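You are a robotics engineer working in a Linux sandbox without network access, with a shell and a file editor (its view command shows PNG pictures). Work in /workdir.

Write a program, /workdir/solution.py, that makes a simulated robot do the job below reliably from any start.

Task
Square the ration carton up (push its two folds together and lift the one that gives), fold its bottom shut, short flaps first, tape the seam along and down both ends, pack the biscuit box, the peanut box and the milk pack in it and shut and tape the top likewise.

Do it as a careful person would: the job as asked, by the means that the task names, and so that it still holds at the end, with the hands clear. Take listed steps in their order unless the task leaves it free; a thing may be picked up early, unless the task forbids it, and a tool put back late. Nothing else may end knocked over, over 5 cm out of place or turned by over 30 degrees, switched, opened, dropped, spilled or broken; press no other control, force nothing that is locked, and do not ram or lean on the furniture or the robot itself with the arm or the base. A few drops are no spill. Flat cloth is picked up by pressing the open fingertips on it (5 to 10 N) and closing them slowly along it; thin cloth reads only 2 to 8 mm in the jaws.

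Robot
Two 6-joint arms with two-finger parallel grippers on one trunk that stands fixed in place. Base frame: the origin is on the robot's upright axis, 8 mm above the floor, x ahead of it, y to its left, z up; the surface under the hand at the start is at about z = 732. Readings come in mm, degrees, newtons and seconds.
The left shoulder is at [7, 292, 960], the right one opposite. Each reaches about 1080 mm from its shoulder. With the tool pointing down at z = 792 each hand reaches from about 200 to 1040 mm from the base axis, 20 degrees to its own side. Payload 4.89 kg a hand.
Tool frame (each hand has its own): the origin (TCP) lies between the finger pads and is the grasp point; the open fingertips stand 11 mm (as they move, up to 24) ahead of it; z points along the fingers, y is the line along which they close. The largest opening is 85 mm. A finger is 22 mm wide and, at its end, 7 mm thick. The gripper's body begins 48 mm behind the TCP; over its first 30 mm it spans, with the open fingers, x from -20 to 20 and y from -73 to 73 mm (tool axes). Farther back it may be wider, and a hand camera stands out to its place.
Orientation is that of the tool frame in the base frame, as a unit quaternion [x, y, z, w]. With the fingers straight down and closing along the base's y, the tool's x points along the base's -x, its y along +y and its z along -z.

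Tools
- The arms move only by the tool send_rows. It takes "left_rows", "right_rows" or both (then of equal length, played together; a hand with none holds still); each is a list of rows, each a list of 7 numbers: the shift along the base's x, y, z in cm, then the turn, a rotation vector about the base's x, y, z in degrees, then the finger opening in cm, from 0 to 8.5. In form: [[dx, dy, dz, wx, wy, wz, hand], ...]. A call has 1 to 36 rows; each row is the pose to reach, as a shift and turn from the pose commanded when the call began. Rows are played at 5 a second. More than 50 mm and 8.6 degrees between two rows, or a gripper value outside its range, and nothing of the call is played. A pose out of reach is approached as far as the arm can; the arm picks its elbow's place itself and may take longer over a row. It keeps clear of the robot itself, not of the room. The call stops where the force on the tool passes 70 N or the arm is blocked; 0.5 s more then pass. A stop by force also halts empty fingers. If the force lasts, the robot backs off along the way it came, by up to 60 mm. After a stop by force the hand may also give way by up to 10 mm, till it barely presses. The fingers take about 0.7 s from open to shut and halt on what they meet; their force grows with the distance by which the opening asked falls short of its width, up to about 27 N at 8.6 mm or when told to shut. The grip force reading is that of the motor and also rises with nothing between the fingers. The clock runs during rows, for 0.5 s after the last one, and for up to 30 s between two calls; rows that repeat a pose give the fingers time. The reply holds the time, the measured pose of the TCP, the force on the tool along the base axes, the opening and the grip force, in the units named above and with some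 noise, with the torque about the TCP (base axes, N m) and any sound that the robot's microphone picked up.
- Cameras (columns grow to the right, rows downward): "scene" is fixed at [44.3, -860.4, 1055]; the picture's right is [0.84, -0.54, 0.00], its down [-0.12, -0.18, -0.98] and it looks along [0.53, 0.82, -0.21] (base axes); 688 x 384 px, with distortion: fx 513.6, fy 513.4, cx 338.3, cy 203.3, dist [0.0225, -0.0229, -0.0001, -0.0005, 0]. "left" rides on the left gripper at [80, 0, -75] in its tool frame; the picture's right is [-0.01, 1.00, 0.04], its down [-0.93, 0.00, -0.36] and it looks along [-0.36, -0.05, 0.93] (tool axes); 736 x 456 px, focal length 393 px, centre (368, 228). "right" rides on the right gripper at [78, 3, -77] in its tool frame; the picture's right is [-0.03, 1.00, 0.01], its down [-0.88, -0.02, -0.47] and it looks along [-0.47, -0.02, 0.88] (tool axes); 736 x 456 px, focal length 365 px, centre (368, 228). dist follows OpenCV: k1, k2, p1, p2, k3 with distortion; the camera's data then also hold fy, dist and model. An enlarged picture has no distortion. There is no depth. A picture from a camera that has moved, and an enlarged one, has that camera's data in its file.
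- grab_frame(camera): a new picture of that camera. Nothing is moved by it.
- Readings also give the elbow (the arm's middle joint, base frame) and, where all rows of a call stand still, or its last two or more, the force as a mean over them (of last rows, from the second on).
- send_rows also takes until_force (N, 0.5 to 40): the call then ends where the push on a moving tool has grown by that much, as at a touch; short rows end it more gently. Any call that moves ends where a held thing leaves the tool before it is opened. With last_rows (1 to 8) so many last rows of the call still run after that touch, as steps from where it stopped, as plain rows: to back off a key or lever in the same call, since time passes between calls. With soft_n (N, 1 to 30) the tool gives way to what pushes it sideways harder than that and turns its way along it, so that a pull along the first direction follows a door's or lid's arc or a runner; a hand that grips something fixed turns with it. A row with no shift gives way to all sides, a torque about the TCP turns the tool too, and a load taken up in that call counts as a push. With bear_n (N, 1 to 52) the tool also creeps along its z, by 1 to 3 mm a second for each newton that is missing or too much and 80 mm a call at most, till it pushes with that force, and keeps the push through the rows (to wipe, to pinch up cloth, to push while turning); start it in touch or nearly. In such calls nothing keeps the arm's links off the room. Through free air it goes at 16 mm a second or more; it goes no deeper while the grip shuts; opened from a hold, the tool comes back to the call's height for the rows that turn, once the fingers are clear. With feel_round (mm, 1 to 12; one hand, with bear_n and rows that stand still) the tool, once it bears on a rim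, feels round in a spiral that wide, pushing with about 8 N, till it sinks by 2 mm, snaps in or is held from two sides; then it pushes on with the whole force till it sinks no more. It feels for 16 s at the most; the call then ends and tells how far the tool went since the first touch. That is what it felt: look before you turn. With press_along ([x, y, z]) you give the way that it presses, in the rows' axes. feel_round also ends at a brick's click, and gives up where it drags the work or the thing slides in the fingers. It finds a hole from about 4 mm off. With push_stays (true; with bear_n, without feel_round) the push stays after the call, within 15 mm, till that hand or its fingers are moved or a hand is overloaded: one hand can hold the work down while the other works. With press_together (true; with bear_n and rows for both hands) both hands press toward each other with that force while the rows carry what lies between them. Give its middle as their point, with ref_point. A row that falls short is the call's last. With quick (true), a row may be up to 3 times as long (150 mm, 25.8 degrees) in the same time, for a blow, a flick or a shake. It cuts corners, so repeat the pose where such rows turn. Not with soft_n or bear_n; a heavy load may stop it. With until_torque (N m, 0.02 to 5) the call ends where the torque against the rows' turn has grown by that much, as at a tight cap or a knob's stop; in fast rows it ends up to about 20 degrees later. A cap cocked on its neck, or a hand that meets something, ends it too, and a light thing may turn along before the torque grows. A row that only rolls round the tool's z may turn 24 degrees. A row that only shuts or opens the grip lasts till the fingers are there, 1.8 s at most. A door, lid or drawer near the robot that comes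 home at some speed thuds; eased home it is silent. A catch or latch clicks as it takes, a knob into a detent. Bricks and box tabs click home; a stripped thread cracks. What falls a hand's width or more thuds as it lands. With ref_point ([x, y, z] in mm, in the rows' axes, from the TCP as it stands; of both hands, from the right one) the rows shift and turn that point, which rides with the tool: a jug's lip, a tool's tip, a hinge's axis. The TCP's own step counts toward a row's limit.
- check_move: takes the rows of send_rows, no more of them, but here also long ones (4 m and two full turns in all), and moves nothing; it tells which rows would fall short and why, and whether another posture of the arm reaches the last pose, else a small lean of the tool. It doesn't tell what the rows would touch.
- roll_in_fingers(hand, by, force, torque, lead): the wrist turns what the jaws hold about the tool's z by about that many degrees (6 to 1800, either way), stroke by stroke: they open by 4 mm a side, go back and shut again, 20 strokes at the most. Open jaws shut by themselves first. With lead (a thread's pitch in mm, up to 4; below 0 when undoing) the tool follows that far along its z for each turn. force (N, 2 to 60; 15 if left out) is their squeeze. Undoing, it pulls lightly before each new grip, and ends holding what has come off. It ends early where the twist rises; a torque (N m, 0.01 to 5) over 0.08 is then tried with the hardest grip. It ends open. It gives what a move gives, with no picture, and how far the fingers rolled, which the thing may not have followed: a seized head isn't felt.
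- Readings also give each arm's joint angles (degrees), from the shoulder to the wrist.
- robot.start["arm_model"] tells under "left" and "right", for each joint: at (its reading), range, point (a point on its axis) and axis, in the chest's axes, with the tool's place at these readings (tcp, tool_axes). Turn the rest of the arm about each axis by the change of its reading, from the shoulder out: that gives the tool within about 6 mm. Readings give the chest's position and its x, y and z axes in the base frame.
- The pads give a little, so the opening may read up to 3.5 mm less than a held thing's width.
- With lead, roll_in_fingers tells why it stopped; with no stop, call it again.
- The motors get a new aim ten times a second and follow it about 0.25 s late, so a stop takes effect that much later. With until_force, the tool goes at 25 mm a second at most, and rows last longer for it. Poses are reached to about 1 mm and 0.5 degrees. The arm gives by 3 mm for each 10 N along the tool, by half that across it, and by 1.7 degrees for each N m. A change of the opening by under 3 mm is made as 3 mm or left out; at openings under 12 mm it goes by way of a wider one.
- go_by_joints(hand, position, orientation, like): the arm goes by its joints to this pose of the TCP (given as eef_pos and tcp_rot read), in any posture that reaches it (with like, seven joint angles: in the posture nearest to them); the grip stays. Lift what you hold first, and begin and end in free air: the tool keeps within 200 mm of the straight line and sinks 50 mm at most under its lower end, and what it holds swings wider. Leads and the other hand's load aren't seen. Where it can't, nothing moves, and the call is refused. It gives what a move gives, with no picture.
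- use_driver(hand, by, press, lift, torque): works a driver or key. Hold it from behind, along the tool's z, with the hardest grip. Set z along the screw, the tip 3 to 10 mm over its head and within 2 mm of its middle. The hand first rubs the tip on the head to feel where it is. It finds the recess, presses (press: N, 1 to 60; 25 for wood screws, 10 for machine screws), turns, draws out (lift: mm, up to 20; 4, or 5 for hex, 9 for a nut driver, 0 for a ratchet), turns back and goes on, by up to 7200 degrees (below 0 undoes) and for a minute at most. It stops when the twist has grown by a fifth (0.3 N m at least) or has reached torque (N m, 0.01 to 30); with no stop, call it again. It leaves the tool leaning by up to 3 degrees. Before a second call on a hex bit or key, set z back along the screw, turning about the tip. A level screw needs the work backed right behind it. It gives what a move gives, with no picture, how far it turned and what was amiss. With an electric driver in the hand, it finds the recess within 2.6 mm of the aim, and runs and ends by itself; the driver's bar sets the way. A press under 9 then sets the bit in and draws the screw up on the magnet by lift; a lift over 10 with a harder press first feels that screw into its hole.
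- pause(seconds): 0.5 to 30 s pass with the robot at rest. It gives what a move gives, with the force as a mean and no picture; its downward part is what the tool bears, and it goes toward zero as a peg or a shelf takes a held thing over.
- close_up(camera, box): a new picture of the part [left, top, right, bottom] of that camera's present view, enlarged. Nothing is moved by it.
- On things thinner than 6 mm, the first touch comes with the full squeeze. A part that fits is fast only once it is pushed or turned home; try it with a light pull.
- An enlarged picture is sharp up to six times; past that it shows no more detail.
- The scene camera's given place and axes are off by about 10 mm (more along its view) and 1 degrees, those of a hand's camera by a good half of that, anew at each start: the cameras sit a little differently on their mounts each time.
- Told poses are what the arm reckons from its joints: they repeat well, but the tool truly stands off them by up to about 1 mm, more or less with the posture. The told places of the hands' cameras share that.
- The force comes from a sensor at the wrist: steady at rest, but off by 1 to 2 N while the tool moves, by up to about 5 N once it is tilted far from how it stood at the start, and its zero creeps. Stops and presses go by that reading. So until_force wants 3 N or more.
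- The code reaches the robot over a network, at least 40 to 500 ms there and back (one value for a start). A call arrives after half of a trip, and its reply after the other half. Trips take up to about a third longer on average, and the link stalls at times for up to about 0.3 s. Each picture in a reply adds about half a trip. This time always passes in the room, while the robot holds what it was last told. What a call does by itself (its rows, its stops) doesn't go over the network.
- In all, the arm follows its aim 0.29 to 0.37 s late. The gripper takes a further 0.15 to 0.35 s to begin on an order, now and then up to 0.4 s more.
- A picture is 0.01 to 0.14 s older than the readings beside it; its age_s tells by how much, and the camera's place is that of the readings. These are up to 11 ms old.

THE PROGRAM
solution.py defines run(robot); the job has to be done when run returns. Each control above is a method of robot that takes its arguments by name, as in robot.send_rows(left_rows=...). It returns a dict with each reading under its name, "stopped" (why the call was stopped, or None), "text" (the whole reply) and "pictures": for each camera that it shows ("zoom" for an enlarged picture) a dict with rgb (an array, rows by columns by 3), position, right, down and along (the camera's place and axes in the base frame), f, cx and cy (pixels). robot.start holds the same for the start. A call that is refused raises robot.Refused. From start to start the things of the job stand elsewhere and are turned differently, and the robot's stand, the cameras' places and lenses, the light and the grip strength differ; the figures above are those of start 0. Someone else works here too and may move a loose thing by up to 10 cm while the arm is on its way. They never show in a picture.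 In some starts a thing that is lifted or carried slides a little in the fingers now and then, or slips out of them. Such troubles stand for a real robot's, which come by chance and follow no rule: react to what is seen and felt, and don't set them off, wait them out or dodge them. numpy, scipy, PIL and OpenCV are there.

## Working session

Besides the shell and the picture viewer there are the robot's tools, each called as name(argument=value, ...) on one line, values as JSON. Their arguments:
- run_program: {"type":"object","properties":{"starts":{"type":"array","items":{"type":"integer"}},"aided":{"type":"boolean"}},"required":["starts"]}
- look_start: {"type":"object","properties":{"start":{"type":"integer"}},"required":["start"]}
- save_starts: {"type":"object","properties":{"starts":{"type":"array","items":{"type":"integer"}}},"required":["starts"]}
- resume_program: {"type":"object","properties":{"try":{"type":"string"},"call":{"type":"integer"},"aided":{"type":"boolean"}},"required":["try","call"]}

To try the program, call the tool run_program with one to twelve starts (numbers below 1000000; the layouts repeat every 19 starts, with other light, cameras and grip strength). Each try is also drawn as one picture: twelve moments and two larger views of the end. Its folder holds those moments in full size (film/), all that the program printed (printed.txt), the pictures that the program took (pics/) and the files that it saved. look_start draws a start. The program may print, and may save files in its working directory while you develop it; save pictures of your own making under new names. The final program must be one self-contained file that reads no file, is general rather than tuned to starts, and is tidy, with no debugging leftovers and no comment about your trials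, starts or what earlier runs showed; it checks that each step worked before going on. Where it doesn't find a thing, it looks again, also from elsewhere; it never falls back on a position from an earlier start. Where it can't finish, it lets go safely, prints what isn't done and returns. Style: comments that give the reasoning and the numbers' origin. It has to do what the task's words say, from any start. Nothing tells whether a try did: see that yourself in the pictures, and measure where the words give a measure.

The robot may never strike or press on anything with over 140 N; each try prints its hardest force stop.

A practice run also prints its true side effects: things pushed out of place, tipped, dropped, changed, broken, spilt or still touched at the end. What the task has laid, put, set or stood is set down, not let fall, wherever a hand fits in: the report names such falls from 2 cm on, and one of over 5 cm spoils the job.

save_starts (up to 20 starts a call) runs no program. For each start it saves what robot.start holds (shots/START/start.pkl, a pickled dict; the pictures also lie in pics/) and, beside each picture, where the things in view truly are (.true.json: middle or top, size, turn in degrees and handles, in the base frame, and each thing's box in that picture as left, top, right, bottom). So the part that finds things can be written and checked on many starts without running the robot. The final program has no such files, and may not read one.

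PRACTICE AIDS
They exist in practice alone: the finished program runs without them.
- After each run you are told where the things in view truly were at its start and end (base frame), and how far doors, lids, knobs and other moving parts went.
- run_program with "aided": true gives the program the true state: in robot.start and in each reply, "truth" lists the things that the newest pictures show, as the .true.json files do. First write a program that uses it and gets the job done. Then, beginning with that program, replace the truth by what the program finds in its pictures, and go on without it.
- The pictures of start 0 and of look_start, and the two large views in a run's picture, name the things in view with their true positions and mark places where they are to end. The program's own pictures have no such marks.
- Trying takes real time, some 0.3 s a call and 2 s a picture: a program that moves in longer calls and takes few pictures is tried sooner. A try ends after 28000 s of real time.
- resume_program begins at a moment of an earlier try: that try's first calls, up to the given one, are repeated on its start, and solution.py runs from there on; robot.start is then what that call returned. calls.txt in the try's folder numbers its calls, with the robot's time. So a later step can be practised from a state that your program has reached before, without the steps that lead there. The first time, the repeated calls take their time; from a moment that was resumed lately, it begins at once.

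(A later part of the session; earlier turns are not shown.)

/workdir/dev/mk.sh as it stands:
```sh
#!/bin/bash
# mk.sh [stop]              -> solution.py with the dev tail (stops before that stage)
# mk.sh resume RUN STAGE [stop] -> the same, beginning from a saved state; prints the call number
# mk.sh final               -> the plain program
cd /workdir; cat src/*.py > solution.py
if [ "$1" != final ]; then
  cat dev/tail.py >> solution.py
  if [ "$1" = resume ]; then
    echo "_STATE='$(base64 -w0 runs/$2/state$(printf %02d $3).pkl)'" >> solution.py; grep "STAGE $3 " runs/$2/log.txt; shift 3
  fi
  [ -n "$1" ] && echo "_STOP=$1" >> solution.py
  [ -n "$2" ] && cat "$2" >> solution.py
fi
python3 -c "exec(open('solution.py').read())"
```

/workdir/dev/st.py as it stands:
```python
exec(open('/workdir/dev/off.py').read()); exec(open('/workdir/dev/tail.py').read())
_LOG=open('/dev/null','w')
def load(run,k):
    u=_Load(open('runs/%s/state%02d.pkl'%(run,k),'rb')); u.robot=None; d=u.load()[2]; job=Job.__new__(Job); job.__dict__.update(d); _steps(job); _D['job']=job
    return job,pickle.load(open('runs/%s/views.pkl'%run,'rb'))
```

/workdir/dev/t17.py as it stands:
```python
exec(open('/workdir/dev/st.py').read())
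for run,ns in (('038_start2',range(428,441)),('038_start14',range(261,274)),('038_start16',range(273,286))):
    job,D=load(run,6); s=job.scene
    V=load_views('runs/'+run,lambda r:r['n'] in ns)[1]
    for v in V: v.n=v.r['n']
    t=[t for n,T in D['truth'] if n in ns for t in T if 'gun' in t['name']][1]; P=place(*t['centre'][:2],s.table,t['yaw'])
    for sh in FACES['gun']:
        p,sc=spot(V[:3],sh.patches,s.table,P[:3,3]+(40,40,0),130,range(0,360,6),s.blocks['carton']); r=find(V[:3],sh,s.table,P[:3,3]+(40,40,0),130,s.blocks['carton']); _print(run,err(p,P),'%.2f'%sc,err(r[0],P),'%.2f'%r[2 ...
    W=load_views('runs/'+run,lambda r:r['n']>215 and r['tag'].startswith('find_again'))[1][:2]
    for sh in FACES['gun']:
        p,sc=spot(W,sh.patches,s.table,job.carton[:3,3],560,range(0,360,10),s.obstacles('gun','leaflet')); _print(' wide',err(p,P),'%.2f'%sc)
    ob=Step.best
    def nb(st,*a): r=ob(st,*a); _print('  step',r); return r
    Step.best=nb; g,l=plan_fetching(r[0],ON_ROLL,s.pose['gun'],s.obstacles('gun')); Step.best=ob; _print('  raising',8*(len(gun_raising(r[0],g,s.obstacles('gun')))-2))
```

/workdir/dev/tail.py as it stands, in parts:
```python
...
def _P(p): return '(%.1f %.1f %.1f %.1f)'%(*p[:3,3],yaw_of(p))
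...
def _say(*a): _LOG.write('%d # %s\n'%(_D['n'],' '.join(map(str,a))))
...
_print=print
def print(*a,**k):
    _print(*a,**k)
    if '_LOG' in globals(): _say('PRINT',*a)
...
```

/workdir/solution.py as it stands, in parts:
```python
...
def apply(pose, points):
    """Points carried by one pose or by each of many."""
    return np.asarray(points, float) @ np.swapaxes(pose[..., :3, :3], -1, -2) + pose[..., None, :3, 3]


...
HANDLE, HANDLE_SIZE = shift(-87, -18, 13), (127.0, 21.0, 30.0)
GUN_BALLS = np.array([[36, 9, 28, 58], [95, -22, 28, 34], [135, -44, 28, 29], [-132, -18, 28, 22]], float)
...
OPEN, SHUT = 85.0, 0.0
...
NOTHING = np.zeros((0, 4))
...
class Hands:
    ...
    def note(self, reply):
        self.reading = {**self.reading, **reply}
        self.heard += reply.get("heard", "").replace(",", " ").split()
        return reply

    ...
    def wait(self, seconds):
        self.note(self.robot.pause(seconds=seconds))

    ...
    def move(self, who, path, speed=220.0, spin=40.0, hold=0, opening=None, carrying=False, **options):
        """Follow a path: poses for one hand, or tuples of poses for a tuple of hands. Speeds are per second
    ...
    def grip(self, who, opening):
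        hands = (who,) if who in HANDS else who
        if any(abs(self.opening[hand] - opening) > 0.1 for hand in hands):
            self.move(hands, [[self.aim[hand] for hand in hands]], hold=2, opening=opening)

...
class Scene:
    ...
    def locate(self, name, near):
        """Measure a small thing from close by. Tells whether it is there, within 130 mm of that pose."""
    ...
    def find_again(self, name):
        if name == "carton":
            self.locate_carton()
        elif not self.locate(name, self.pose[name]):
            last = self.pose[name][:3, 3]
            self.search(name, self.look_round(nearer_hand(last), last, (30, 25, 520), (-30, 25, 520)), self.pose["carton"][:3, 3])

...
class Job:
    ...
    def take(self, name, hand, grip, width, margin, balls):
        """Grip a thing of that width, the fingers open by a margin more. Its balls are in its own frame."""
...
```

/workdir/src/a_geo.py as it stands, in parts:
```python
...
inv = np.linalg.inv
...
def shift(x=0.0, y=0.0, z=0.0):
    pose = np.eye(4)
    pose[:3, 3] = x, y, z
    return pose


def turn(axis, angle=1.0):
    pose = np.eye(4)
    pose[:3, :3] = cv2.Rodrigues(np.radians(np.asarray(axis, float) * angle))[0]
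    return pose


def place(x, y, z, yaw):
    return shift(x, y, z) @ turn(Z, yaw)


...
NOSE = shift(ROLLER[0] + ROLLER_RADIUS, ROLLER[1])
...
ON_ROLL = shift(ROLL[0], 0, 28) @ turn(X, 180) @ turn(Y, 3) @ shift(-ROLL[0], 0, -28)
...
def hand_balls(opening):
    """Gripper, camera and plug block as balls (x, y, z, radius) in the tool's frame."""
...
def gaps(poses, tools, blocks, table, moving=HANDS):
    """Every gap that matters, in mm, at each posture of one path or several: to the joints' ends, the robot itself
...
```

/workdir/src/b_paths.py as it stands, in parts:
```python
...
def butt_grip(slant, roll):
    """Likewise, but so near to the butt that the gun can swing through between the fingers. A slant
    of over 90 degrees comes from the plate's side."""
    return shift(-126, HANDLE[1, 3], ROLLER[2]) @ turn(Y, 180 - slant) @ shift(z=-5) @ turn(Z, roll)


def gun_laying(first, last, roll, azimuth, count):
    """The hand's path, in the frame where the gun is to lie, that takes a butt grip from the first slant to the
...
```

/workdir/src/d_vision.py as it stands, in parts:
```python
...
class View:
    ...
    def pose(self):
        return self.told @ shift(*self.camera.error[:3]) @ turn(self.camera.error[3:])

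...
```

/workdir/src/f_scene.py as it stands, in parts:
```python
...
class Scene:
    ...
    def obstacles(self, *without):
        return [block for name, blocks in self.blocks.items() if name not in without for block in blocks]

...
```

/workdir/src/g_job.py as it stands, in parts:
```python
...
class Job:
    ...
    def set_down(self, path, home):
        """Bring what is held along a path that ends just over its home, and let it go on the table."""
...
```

```bash
cd /workdir && cat > dev/t18.py <<'EOF'
exec(open('/workdir/dev/st.py').read())
N='reach fold swing roll pitch body self table'.split()
for run,P in (('038_start2',(792,-387,-48)),('038_start14',(861,-581,-78)),('038_start16',(693,-358,-140))):
    job,D=load(run,6); s=job.scene; G=place(*P[:2],s.table,P[2]); B=s.obstacles('gun'); names=N+[n[:4] for n,b in s.blocks.items() if n!='gun' for _ in b]
    _print(run,_P(s.pose['gun']),_P(job.carton),_P(s.pose['leaflet']))
    def d(poses):
        g=gaps({'right':np.array(poses)},{'right':hand_balls(50)},B,s.table); return ' '.join('%s%d'%(names[c.argmin()],c.min()) if c.min()<15 else '.' for c in g.T)
    for sl in (45,30,15,0,-15,-30):
        _print('  ',sl,' | '.join(d([G@p@ON_ROLL@butt_grip(180-sl,r) for p in (shift(z=75),shift(),NOSE@turn(Y,20)@inv(NOSE),NOSE@turn(Y,56)@inv(NOSE))]) for r in(0,180)))
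    for first in (135,180):
      for az in (0,90,-90,180): _print('  lay',first,az,' | '.join(d(s.pose['gun']@gun_laying(first,30,r,az,3)) for r in(0,180)))
EOF
python3 dev/t18.py
```

```text
038_start2 (649.5 -475.0 741.6 -25.7) (686.3 -140.9 741.6 167.3) (917.9 -166.5 741.6 -9.0)
   45 cart-57 cart-69 cart-9 . | cart-57 cart-69 cart-17 .
   30 cart-32 cart-47 cart0 . | cart-32 cart-47 cart-7 .
   15 cart-16 cart-17 cart10 reach-3 | cart-24 cart-24 cart5 reach-3
   0 cart-6 cart-6 . reach-65 | cart-12 cart-12 . reach-65
   -15 cart3 cart3 . reach-119 | cart2 cart2 . reach-119
   -30 cart13 cart13 . reach-163 | cart13 cart13 . reach-163
  lay 135 0 . . . . . . . . . | roll-22 roll-13 roll-14 roll-14 roll-14 roll-14 roll-14 roll-9 roll-4
  lay 135 90 . . . . . . . . . | . . . . . roll-45 roll-45 roll-50 roll-55
  lay 135 -90 reach-56 . . . . . . . . | reach-56 . . . . roll-14 roll-14 roll-9 roll-4
  lay 135 180 reach-348 reach-179 roll-27 roll-27 roll-278 roll-585 roll-585 roll-590 roll-595 | reach-348 reach-179 . . . roll-45 roll-45 roll-50 roll-55
  lay 180 0 pitch-51 . . . . . . . . | pitch-51 roll-41 roll-45 roll-45 roll-45 roll-45 roll-45 roll-50 roll-55
  lay 180 90 . roll-175 roll-278 roll-278 roll-426 roll-585 roll-585 roll-590 roll-595 | . . . . . roll-45 roll-45 roll-50 roll-55
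  lay 180 -90 reach-212 roll-177 roll-270 roll-270 roll-404 roll-554 roll-554 roll-549 roll-544 | reach-212 reach-11 . . . roll-14 roll-14 roll-9 roll-4
  lay 180 180 reach-403 reach-295 roll-32 roll-32 . . . . . | reach-403 reach-295 . . . roll-45 roll-45 roll-50 roll-55
038_start14 (497.4 -603.3 740.6 -54.7) (535.8 -99.7 740.6 -161.0) (686.0 -82.0 740.6 -9.0)
   45 leaf-38 leaf-83 . . | leaf-38 leaf-83 . .
   30 leaf-11 leaf-37 . reach-19 | leaf-11 leaf-37 . reach-19
   15 . . . reach-65 | leaf13 leaf13 . reach-65
   0 . . . reach-112 | . . . reach-112
   -15 . . . reach-161 | . . . reach-161
   -30 . . . reach-209 | . . . reach-209
  lay 135 0 . . . . . . . . fold5 | roll-9 roll11 roll6 roll6 roll6 roll6 roll6 . fold5
  lay 135 90 . . . . . . . . fold5 | . . . . . roll-66 roll-66 roll-84 roll-104
  lay 135 -90 . . . . . . . . fold5 | . . . . . roll6 roll6 . fold5
  lay 135 180 reach-134 roll-24 roll-20 roll-20 . . . . fold5 | reach-134 . . . . roll-66 roll-66 roll-84 roll-104
  lay 180 0 pitch-98 . . . . . . . fold5 | pitch-98 roll-63 roll-66 roll-66 roll-66 roll-66 roll-66 roll-84 roll-104
  lay 180 90 . roll-165 roll-286 roll-286 roll-440 roll-606 roll-606 roll-624 roll-644 | . . . . . roll-66 roll-66 roll-84 roll-104
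  lay 180 -90 reach-56 roll-149 roll-252 roll-252 roll-382 roll-533 roll-533 roll-515 roll-495 | reach-56 . . . . roll6 roll6 . fold5
  lay 180 180 reach-185 reach-84 roll-39 roll-39 roll-286 roll-606 roll-606 roll-624 roll-644 | reach-185 reach-84 . . . roll-66 roll-66 roll-84 roll-104
038_start16 (621.2 -595.1 739.2 -26.7) (497.7 -96.6 739.2 158.3) (682.4 -180.6 739.2 6.0)
   45 leaf-78 leaf-63 leaf-77 . | leaf-78 leaf-64 leaf-66 .
   30 leaf-85 leaf-77 leaf-54 . | leaf-85 leaf-79 leaf-70 .
   15 leaf-80 leaf-99 leaf-51 . | leaf-77 leaf-99 leaf-56 .
   0 leaf-72 leaf-82 leaf-53 . | leaf-72 leaf-82 leaf-53 .
   -15 leaf-71 leaf-72 leaf-54 . | leaf-71 leaf-68 leaf-54 .
   -30 leaf-71 leaf-69 leaf-54 swing4 | leaf-71 leaf-69 leaf-54 swing4
  lay 135 0 . . . . . . . . . | roll-22 roll-13 roll-14 roll-14 roll-14 roll-14 roll-14 roll-8 roll-3
  lay 135 90 . . . . . . . . . | . . . . . roll-14 roll-14 roll-8 roll-3
  lay 135 -90 . . . . . . . . . | . . . . . roll-45 roll-45 roll-51 roll-56
  lay 135 180 reach-373 reach-202 roll-5 roll-5 roll-252 roll-554 roll-554 roll-548 roll-543 | reach-373 reach-202 . . . roll-14 roll-14 roll-8 roll-3
  lay 180 0 pitch-56 . . . . . . . . | pitch-56 roll-42 roll-45 roll-45 roll-45 roll-45 roll-45 roll-51 roll-56
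  lay 180 90 reach-5 roll-150 roll-252 roll-252 roll-396 roll-554 roll-554 roll-548 roll-543 | reach-5 . . . . roll-14 roll-14 roll-8 roll-3
  lay 180 -90 reach-177 roll-211 roll-295 roll-295 roll-432 roll-585 roll-585 roll-591 roll-596 | reach-177 . . . . roll-45 roll-45 roll-51 roll-56
  lay 180 180 reach-430 reach-319 roll-54 roll-54 . . . . . | reach-430 reach-319 . . . roll-14 roll-14 roll-8 roll-3
```

```bash
cd /workdir; grep -n "MOVED" runs/038_start16/log.txt | cut -c1-170 | head; grep -n "spot survey" runs/038_start16/log.txt; python3 - <<'EOF'
import pickle
for r in ('038_start16','038_start2','038_start14'):
    D=pickle.load(open('/workdir/runs/%s/views.pkl'%r,'rb'))
    L=[(n,t) for n,T in D['truth'] for t in T if 'leaf' in t['name']]
    print(L[0],L[-1]) if L else print('none')
EOF
cat dev/vs.py; python3 dev/vs.py 038_start16 273 276 279 282
```

```text
252:247 = MOVED red tape gun (array([ 621., -595.,  768.]), -27.0, 0) -> (array([ 687., -355.,  767.]), -139.0, 174)
283:279 = MOVED leaflet (array([ 776., -167.,  872.]), -88.0, 0) -> (array([ 904., -153.,  872.]), -80.0, 0)
796:809 = MOVED red tape gun (array([ 788., -363.,  767.]), -91.0, 175) -> (array([ 800., -357.,  767.]), -85.0, 176)
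6:5 # spot survey/find_things/persist (500.0 -204.0 738.0 -108.0) 0.78
10:9 # spot survey/find_things/persist (500.0 -204.0 738.0 -108.0) 0.64
21:29 # spot survey/find_things/persist (682.4 -180.6 739.0 6.0) 0.65
(8, {'name': 'leaflet', 'centre': [776.0, -167.0, 872.0], 'size': [420.0, 193.0, 265.0], 'yaw': -88.0, 'tilt': 0, 'foot_top_z': [739.0, 1005.0]}) (1027, {'name': 'leaflet', 'centre': [908.0, -143.0, 872.0], 'size': [420.0, 193.0, 265.0], 'yaw': -82.0, 'tilt': 0, 'foot_top_z': [739.0, 1005.0]})
(20, {'name': 'leaflet', 'centre': [1011.0, -176.0, 875.0], 'size': [420.0, 193.0, 265.0], 'yaw': -100.0, 'tilt': 0, 'foot_top_z': [742.0, 1008.0]}) (1140, {'name': 'leaflet', 'centre': [1011.0, -176.0, 875.0], 'size': [420.0, 193.0, 265.0], 'yaw': -100.0, 'tilt': 0, 'foot_top_z': [742.0, 1008.0]})
(8, {'name': 'leaflet', 'centre': [774.0, -97.0, 873.0], 'size': [420.0, 193.0, 265.0], 'yaw': -102.0, 'tilt': 0, 'foot_top_z': [741.0, 1006.0]}) (970, {'name': 'leaflet', 'centre': [774.0, -97.0, 873.0], 'size': [420.0, 193.0, 265.0], 'yaw': -102.0, 'tilt': 0, 'foot_top_z': [741.0, 1006.0]})
"""vs.py RUN N...: the views taken at those call numbers."""
import sys; exec(open('/workdir/dev/off.py').read())
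ns=list(map(int,sys.argv[2:])); cams,V=load_views('runs/'+sys.argv[1],lambda r:r['n'] in ns)
draw(V,[],cols=2 if len(V)<5 else 3,w=560 if len(V)<5 else 480)
```

View /workdir/dev/m.png

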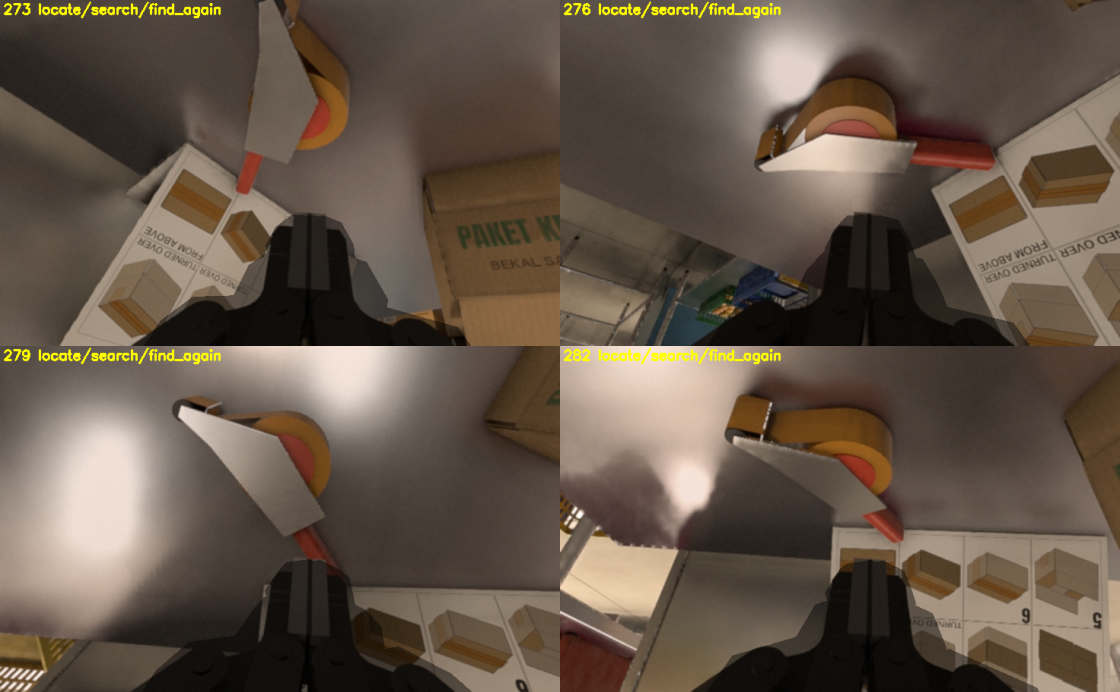

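```bash
cd /workdir && ls runs/038_start16 | grep -v state; cat runs/038_start16/printed.txt | head; python3 - <<'EOF'
import pickle,glob,numpy as np
D=pickle.load(open('/workdir/runs/038_start16/views.pkl','rb'))
L=[(n,t['centre'],t['yaw']) for n,T in D['truth'] for t in T if 'leaf' in t['name']]
print([l for l in L if 150<l[0]<330])
G=[(n,t['centre'],t['yaw']) for n,T in D['truth'] for t in T if 'gun' in t['name'] and n>230]
print(G[::8])
for f in sorted(glob.glob('/workdir/runs/03[678]*/views.pkl')):
    D=pickle.load(open(f,'rb'))
    L=np.array([t['centre'] for n,T in D['truth'] for t in T if 'leaf' in t['name']])
    if len(L): print(f.split('/')[3],np.ptp(L,axis=0),end='; ')
EOF
```

```text
calls.txt
film
film.png
log.txt
pics
printed.txt
solution.py
views.pkl
Letting go, because the load slipped from the fingers.
Letting go, because the gun was not found.
Letting go, because the gun was not found.
Letting go, because the gun was not found.
Not done: tape the bottom; tip the carton onto its end; set it upright; slide it clear of the goods; open its top; pack the biscuit box; pack the peanut box; pack the milk pack; slide the carton back; fold the top's short flaps; fold the top's long flaps; tape the top; take the hands away
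real 3229
[(154, [776.0, -167.0, 872.0], -88.0), (166, [776.0, -167.0, 872.0], -88.0), (167, [776.0, -167.0, 872.0], -88.0), (199, [776.0, -167.0, 872.0], -88.0), (211, [776.0, -167.0, 872.0], -88.0), (279, [904.0, -153.0, 872.0], -80.0), (285, [904.0, -153.0, 872.0], -80.0), (302, [904.0, -153.0, 872.0], -80.0), (308, [905.0, -153.0, 872.0], -80.0), (311, [905.0, -153.0, 872.0], -80.0), (314, [905.0, -153.0, 872.0], -80.0), (317, [905.0, -153.0, 872.0], -80.0), (320, [905.0, -153.0, 872.0], -80.0)]
[(247, [687.0, -355.0, 767.0], -139.0), (308, [699.0, -362.0, 767.0], -136.0), (349, [704.0, -364.0, 767.0], -132.0), (401, [712.0, -368.0, 767.0], -127.0), (456, [719.0, -369.0, 767.0], -122.0), (541, [740.0, -371.0, 767.0], -111.0), (582, [751.0, -371.0, 767.0], -107.0), (623, [762.0, -370.0, 767.0], -102.0), (689, [770.0, -368.0, 767.0], -98.0), (730, [781.0, -365.0, 767.0], -93.0), (815, [802.0, -357.0, 767.0], -85.0), (856, [802.0, -356.0, 767.0], -85.0), (925, [804.0, -355.0, 767.0], -85.0), (966, [804.0, -355.0, 767.0], -85.0), (1004, [804.0, -353.0, 767.0], -85.0)]
036_start0 [0. 0. 0.]; 036_start13 [0. 0. 0.]; 036_start3 [2. 0. 0.]; 036_start9 [5. 1. 0.]; 037_start1 [0. 0. 0.]; 037_start12 [0. 0. 0.]; 037_start2 [0. 0. 0.]; 037_start4 [0. 0. 0.]; 037_start5 [0. 0. 0.]; 037_start6 [0. 0. 0.]; 037_start7 [0. 0. 0.]; 037_start8 [0. 0. 0.]; 038_start11 [0. 0. 0.]; 038_start12 [6. 1. 0.]; 038_start14 [0. 0. 0.]; 038_start15 [0. 0. 0.]; 038_start16 [132.  24.   0.]; 038_start17 [0. 0. 0.]; 038_start2 [0. 0. 0.]; 038_start5 [0. 0. 0.]; 038_start7 [0. 0. 0.]; 038_start8 [0. 0. 0.]; 
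```

```bash
cd /workdir && dev/mk.sh resume 038_start14 6 7 dev/x_fell.py && cat >> solution.py <<'EOF'
_HOME,_STRIPS,_N=(497,-603,-54.7),0,216
def _fetch(job):
    h,s=job.hands,job.scene
    def T(tag): 
        r=h.note(h.robot.grab_frame(camera='scene')); _say(tag,'torque',np.round(h.reading['right_ft_torque'],2),'grip',h.reading['right_gripper_force'],'tcp',np.round(h.pose('right')[:3,3]),'z',np.round(h.pose('right')[:3,2],2),[(t['centre'],t['yaw'],t['tilt']) for t in r['truth'] if 'gun' in t['name']])
    s.find_again('gun'); G=s.pose['gun']; grip=ON_ROLL@butt_grip(180,0)
    job.take('gun','right',grip,HANDLE_SIZE[1],29,np.c_[apply(ON_ROLL,GUN_BALLS[:,:3]),GUN_BALLS[:,3]]); on=h.aim['right']; T('taken')
    for z in (40,80,120): h.move('right',[shift(z=z)@on],speed=60,hold=2); T('shut up %d'%z)
    h.move('right',[shift(z=3)@on],speed=40,hold=2); T('down')
    h.load['right']=NOTHING; h.grip('right',40); h.grip('right',19)
    for z in (40,80,120,160,200,240,300): h.move('right',[shift(z=z)@on],speed=60,hold=2); T('light up %d'%z)
    h.wait(5); T('waited')
    h.grip('right',SHUT)
    h.load['right']=np.c_[apply(inv(butt_grip(135,0)),GUN_BALLS[:,:3]),GUN_BALLS[:,3]]
    L=job.gun_place@gun_laying(135,15,0,0,16)
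    job.set_down([shift(z=60)@L[0],*L[:-1]],job.gun_place); T('end'); s.locate('gun',job.gun_place); raise KeyboardInterrupt
Job.fetch_gun=_fetch
EOF
sed -n 214,219p runs/038_start14/calls.txt | cut -c1-120
```

```text
185 # STAGE 6 tape the bottom
214 370.4 s send_rows
215 370.8 s check_move
216 373.8 s send_rows
217 374.4 s check_move
218 377.2 s send_rows
219 377.7 s grab_frame
```

resume_program(try="038_start14", call=216, aided=true)

```text
start 14: the program ran to its end; ended at 506 s after 96 calls; force stops 0; side effects: none; picture: runs/040_start14/film.png
truly, at the start (base frame, mm): ration carton middle [406.0, -149.0, 743.0], turned -90.0 degrees; biscuit box middle [404.0, 81.0, 762.0], turned 180.0 degrees; ration carton inside top [357.0, -149.0, 814.0], turned -90.0 degrees; peanut box middle [384.0, 188.0, 759.0], turned -155.0 degrees; milk pack middle [528.0, 101.0, 788.0], turned 40.0 degrees; ration carton right top flap middle [495.0, -323.0, 745.0], turned to -0.0 degrees (shut 90.0, open 0.0); ration carton back top flap middle [499.0, -288.0, 751.0], turned to 0.0 degrees (shut 90.0, open 0.0); red tape gun middle [497.0, -602.0, 770.0], turned -54.0 degrees; ration carton right wall middle [408.0, -324.0, 745.0], turned to 2.0 degrees (shut 90.0, open 0.0); ration carton back wall middle [407.0, -289.0, 751.0], turned to 178.0 degrees (shut 90.0, open 0.0); leaflet middle [774.0, -97.0, 873.0], turned -102.0 degrees; ration carton front top flap middle [497.0, -148.0, 743.0], turned to 0.0 degrees (shut 90.0, open 0.0)
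truly, at the end (base frame, mm): ration carton middle [515.0, -29.0, 867.0], turned -161.0 degrees; biscuit box middle [404.0, 81.0, 762.0], turned 180.0 degrees; milk pack middle [528.0, 101.0, 788.0], turned 40.0 degrees; red tape gun middle [496.0, -604.0, 770.0], turned -55.0 degrees; ration carton front bottom flap middle [524.0, -54.0, 946.0], turned to 48.8 degrees (shut 90.0, open 0.0)
truly, parts that move: ration carton right top flap turns from 90 (shut) to 0 (open) degrees: -0 at the start, -0 to -0 on the way, -0 at the end; ration carton back top flap turns from 90 (shut) to 0 (open) degrees: 0 at the start, 0 to 0.7 on the way, 0.7 at the end; ration carton right wall turns from 90 (shut) to 0 (open) degrees: 2 at the start, 2 to 134.8 on the way, 87.8 at the end; ration carton back wall turns from 90 (shut) to 0 (open) degrees: 178 at the start, 45.2 to 178 on the way, 92.2 at the end; ration carton front top flap turns from 90 (shut) to 0 (open) degrees: 0 at the start, 0 to 0.4 on the way, 0.3 at the end; ration carton left bottom flap turns from 90 (shut) to 0 (open) degrees: 0 at the start, 0 to 146.5 on the way, 88.5 at the end; ration carton front bottom flap turns from 90 (shut) to 0 (open) degrees: 0 at the start, 0 to 83.8 on the way, 48.8 at the end; ration carton left wall turns from 90 (shut) to 0 (open) degrees: 2 at the start, 2 to 134.8 on the way, 87.8 at the end
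Letting go, because dev: slipped.
real 175
```

```bash
cd /workdir && grep -v -E '^[0-9]+ t[0-9]+ T/.*[0-9]  $' runs/040_start14/log.txt | grep -v " = W" | sed -n '/torque/,$p' | cut -c1-200
```

```text
252 # taken torque [-0.02  0.03 -0.04] grip 40.9 tcp [ 849. -455.  765.] z [ 0.01 -0.05 -1.  ] [([860.0, -581.0, 768.0], -77.0, 176)]
253 t431 _fetch/put_in_order/persist L(1.6 0.6 -0.7) R(-0.1 -0.8 -4.5) w 50.0 22.0  
254 = MOVED red tape gun (array([ 860., -581.,  768.]), -77.0, 176) -> (array([ 861., -582.,  802.]), -77.0, 179)
254 # shut up 40 torque [ 0.7   0.07 -0.02] grip 40.8 tcp [ 848. -455.  805.] z [ 0.01 -0.04 -1.  ] [([861.0, -582.0, 802.0], -77.0, 179)]
255 t433 _fetch/put_in_order/persist L(1.6 0.7 -0.7) R(0.1 0.4 -4.8) w 50.0 22.0  
256 = MOVED red tape gun (array([ 861., -582.,  802.]), -77.0, 179) -> (array([ 861., -582.,  842.]), -77.0, 179)
256 # shut up 80 torque [ 0.56  0.1  -0.02] grip 41.5 tcp [ 848. -455.  844.] z [ 0.01 -0.05 -1.  ] [([861.0, -582.0, 842.0], -77.0, 179)]
257 t435 _fetch/put_in_order/persist L(1.7 0.7 -0.6) R(0.4 0.2 -5.1) w 50.0 22.0  
258 = MOVED red tape gun (array([ 861., -582.,  842.]), -77.0, 179) -> (array([ 861., -582.,  883.]), -77.0, 179)
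258 # shut up 120 torque [ 0.59  0.14 -0.01] grip 40.9 tcp [ 848. -454.  885.] z [ 0.01 -0.05 -1.  ] [([861.0, -582.0, 883.0], -77.0, 179)]
259 t440 _fetch/put_in_order/persist L(1.6 0.6 -0.7) R(-0.3 1.8 -0.5) w 50.0 22.0  
260 = MOVED red tape gun (array([ 861., -582.,  883.]), -77.0, 179) -> (array([ 861., -582.,  769.]), -77.0, 178)
260 # down torque [ 0.07  0.05 -0.02] grip 41.1 tcp [ 849. -454.  769.] z [ 0.01 -0.06 -1.  ] [([861.0, -582.0, 769.0], -77.0, 178)]
261 t442 grip/_fetch/put_in_order L(1.6 0.7 -0.6) R(0.3 0.6 0.2) w 50.0 40.3  
262 t444 grip/_fetch/put_in_order L(1.7 0.9 -0.8) R(0.5 0.7 0.8) w 50.0 22.0  
263 t446 _fetch/put_in_order/persist L(1.8 0.7 -0.7) R(0.5 0.4 -3.0) w 50.0 22.0  
264 = MOVED red tape gun (array([ 861., -582.,  769.]), -77.0, 178) -> (array([ 862., -583.,  783.]), -76.0, 174)
264 # light up 40 torque [ 0.08 -0.05  0.  ] grip 12.9 tcp [ 849. -455.  805.] z [ 0.02 -0.05 -1.  ] [([862.0, -583.0, 783.0], -76.0, 174)]
265 t448 _fetch/put_in_order/persist L(1.7 0.7 -0.6) R(0.1 0.4 -3.1) w 50.0 22.0  
266 = MOVED red tape gun (array([ 862., -583.,  783.]), -76.0, 174) -> (array([ 862., -581.,  804.]), -76.0, 165)
266 # light up 80 torque [ 0.18 -0.05 -0.05] grip 12.2 tcp [ 849. -455.  845.] z [ 0.02 -0.05 -1.  ] [([862.0, -581.0, 804.0], -76.0, 165)]
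267 t450 _fetch/put_in_order/persist L(2.0 0.9 -0.6) R(0.2 0.5 -3.3) w 50.0 22.0  
268 = MOVED red tape gun (array([ 862., -581.,  804.]), -76.0, 165) -> (array([ 861., -575.,  824.]), -76.0, 156)
268 # light up 120 torque [ 0.16 -0.05  0.  ] grip 12.4 tcp [ 849. -455.  884.] z [ 0.02 -0.05 -1.  ] [([861.0, -575.0, 824.0], -76.0, 156)]
269 t452 _fetch/put_in_order/persist L(1.8 0.5 -0.8) R(-0.2 0.5 -3.2) w 50.0 22.0  
270 = MOVED red tape gun (array([ 861., -575.,  824.]), -76.0, 156) -> (array([ 859., -567.,  844.]), -76.0, 146)
270 # light up 160 torque [ 0.15 -0.08 -0.03] grip 12.1 tcp [ 848. -455.  925.] z [ 0.01 -0.05 -1.  ] [([859.0, -567.0, 844.0], -76.0, 146)]
271 t454 _fetch/put_in_order/persist L(1.7 0.7 -0.7) R(0.0 0.7 -3.4) w 50.0 22.0  
272 = MOVED red tape gun (array([ 859., -567.,  844.]), -76.0, 146) -> (array([ 856., -553.,  864.]), -75.0, 134)
272 # light up 200 torque [ 0.11 -0.08 -0.01] grip 12.4 tcp [ 848. -455.  965.] z [ 0.02 -0.05 -1.  ] [([856.0, -553.0, 864.0], -75.0, 134)]
273 t456 _fetch/put_in_order/persist L(1.9 0.6 -0.6) R(0.0 0.4 -3.9) w 50.0 22.0  
274 = MOVED red tape gun (array([ 856., -553.,  864.]), -75.0, 134) -> (array([ 850., -530.,  883.]), -75.0, 119)
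274 # light up 240 torque [ 0.12 -0.07 -0.02] grip 12.4 tcp [ 849. -454. 1004.] z [ 0.01 -0.05 -1.  ] [([850.0, -530.0, 883.0], -75.0, 119)]
275 t459 _fetch/put_in_order/persist L(1.8 0.7 -0.8) R(0.2 0.4 -4.9) w 50.0 22.0  
276 # light up 300 torque [ 0.05 -0.02 -0.02] grip 12.0 tcp [ 849. -455. 1064.] z [ 0.01 -0.05 -1.  ] [([839.0, -482.0, 922.0], -66.0, 94)]
277 t465 wait/_fetch/put_in_order L(1.8 0.8 -0.7) R(0.1 0.1 -5.3) w 50.0 22.0  
278 # waited torque [ 0.09 -0.03 -0.02] grip 12.8 tcp [ 849. -455. 1064.] z [ 0.01 -0.05 -1.  ] [([839.0, -482.0, 922.0], -66.0, 94)]
279 t466 grip/_fetch/put_in_order L(1.7 0.6 -0.6) R(-0.1 0.5 -4.9) w 50.0 22.0  
279 # laying (135, 15, 0, 0, 16)
280 # raised torque [ 0.04 -0.06 -0.02] tcp [ 848. -455. 1065.] z [ 0.01 -0.04 -1.  ] [([839.0, -481.0, 922.0], -64.0, 94)]
283 # there torque [-0.13  0.33 -0.46] tcp [ 506. -648. 1061.] z [ 0.55 -0.78 -0.29] [([568.0, -707.0, 946.0], -55.0, 55)]
284 t474 _set_down/_fetch/put_in_order L(0.7 0.2 -0.3) R(2.1 1.8 -6.9) w 50.0 22.0  
285 = MOVED red tape gun (array([ 850., -530.,  883.]), -75.0, 119) -> (array([ 570., -706.,  887.]), -54.0, 54)
285 # k0 torque [-0.13  0.32 -0.42] tcp [ 507. -648. 1002.] z [ 0.55 -0.78 -0.29] [([570.0, -706.0, 887.0], -54.0, 54)]
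286 t476 _set_down/_fetch/put_in_order L(0.7 0.4 -1.3) R(2.2 2.7 3.4) w 50.0 22.0  
287 = MOVED red tape gun (array([ 570., -706.,  887.]), -54.0, 54) -> (array([ 561., -695.,  881.]), -55.0, 59)
287 # k6 torque [-0.86 -0.01 -0.28] tcp [ 507. -649. 1008.] z [ 0.42 -0.58 -0.7 ] [([561.0, -695.0, 881.0], -55.0, 59)]
288 t478 _set_down/_fetch/put_in_order L(0.7 0.4 -1.5) R(1.7 1.5 2.1) w 50.0 22.0  
289 # k12 torque [-0.53 -0.08  0.02] tcp [ 509. -650. 1008.] z [ 0.17 -0.23 -0.96] [([559.0, -691.0, 879.0], -55.0, 57)]
290 t481 _set_down/_fetch/put_in_order L(0.5 0.7 -1.5) R(1.0 0.4 2.5) w 50.0 22.0  
291 # k18 torque [-0.64 -0.03  0.03] tcp [ 510. -652. 1009.] z [ 0.02 -0.02 -1.  ] [([555.0, -689.0, 879.0], -56.0, 57)]
292 t483 _set_down/_fetch/put_in_order L(0.6 0.4 -1.3) R(0.4 0.7 2.0) w 50.0 22.0  
293 # k24 torque [-0.66 -0.09  0.03] tcp [ 510. -652. 1008.] z [ 0.02 -0.02 -1.  ] [([555.0, -689.0, 879.0], -56.0, 57)]
294 t485 _set_down/_fetch/put_in_order L(0.5 0.6 -1.3) R(0.5 0.7 2.5) w 50.0 22.0  
295 # k30 torque [-0.64 -0.06  0.03] tcp [ 510. -652. 1008.] z [ 0.02 -0.02 -1.  ] [([555.0, -689.0, 879.0], -56.0, 57)]
296 t487 _set_down/_fetch/put_in_order L(0.8 0.6 -1.5) R(0.7 -0.5 -0.4) w 50.0 22.0  
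297 = MOVED red tape gun (array([ 555., -689.,  879.]), -56.0, 57) -> (array([ 532., -657.,  858.]), -56.0, 41)
297 # k36 torque [-0.67 -0.18  0.04] tcp [ 469. -595.  966.] z [ 0.06 -0.08 -1.  ] [([532.0, -657.0, 858.0], -56.0, 41)]
299 t491 set_down/_set_down/_fetch L(1.0 0.9 -1.5) R(1.1 -0.9 9.0) w 50.0 22.0  
300 t493 touch/set_down/_set_down L(0.8 0.9 -1.0) R(0.8 0.4 -4.6) w 50.0 22.0  ['stopped in row 3 (right hand): touch']
301 t495 grip/release/set_down L(0.5 0.9 -1.2) R(0.4 0.6 -0.6) w 50.0 50.4  
302 t496 set_down/_set_down/_fetch L(0.5 0.7 -1.4) R(0.7 0.3 -1.3) w 50.0 50.4  
303 = MOVED red tape gun (array([ 532., -657.,  858.]), -56.0, 41) -> (array([ 496., -604.,  770.]), -55.0, 0)
303 # end torque [-0.07  0.12 -0.04] grip 0.1 tcp [ 410. -511.  869.] z [ 0.14 -0.19 -0.97] [([496.0, -604.0, 770.0], -55.0, 0)]
312 # spot find/locate/_fetch (497.0 -603.0 740.6 -54.0) 0.96
312 # fit locate/_fetch/put_in_order (496.6 -603.8 740.6 -55.0) [] 0.81 from 
312 # spot find/locate/_fetch (479.0 -561.0 740.6 -24.0) 0.62
312 # fit locate/_fetch/put_in_order (478.6 -561.3 740.6 -22.7) [] 0.26 from 
312 # PRINT real 175
```

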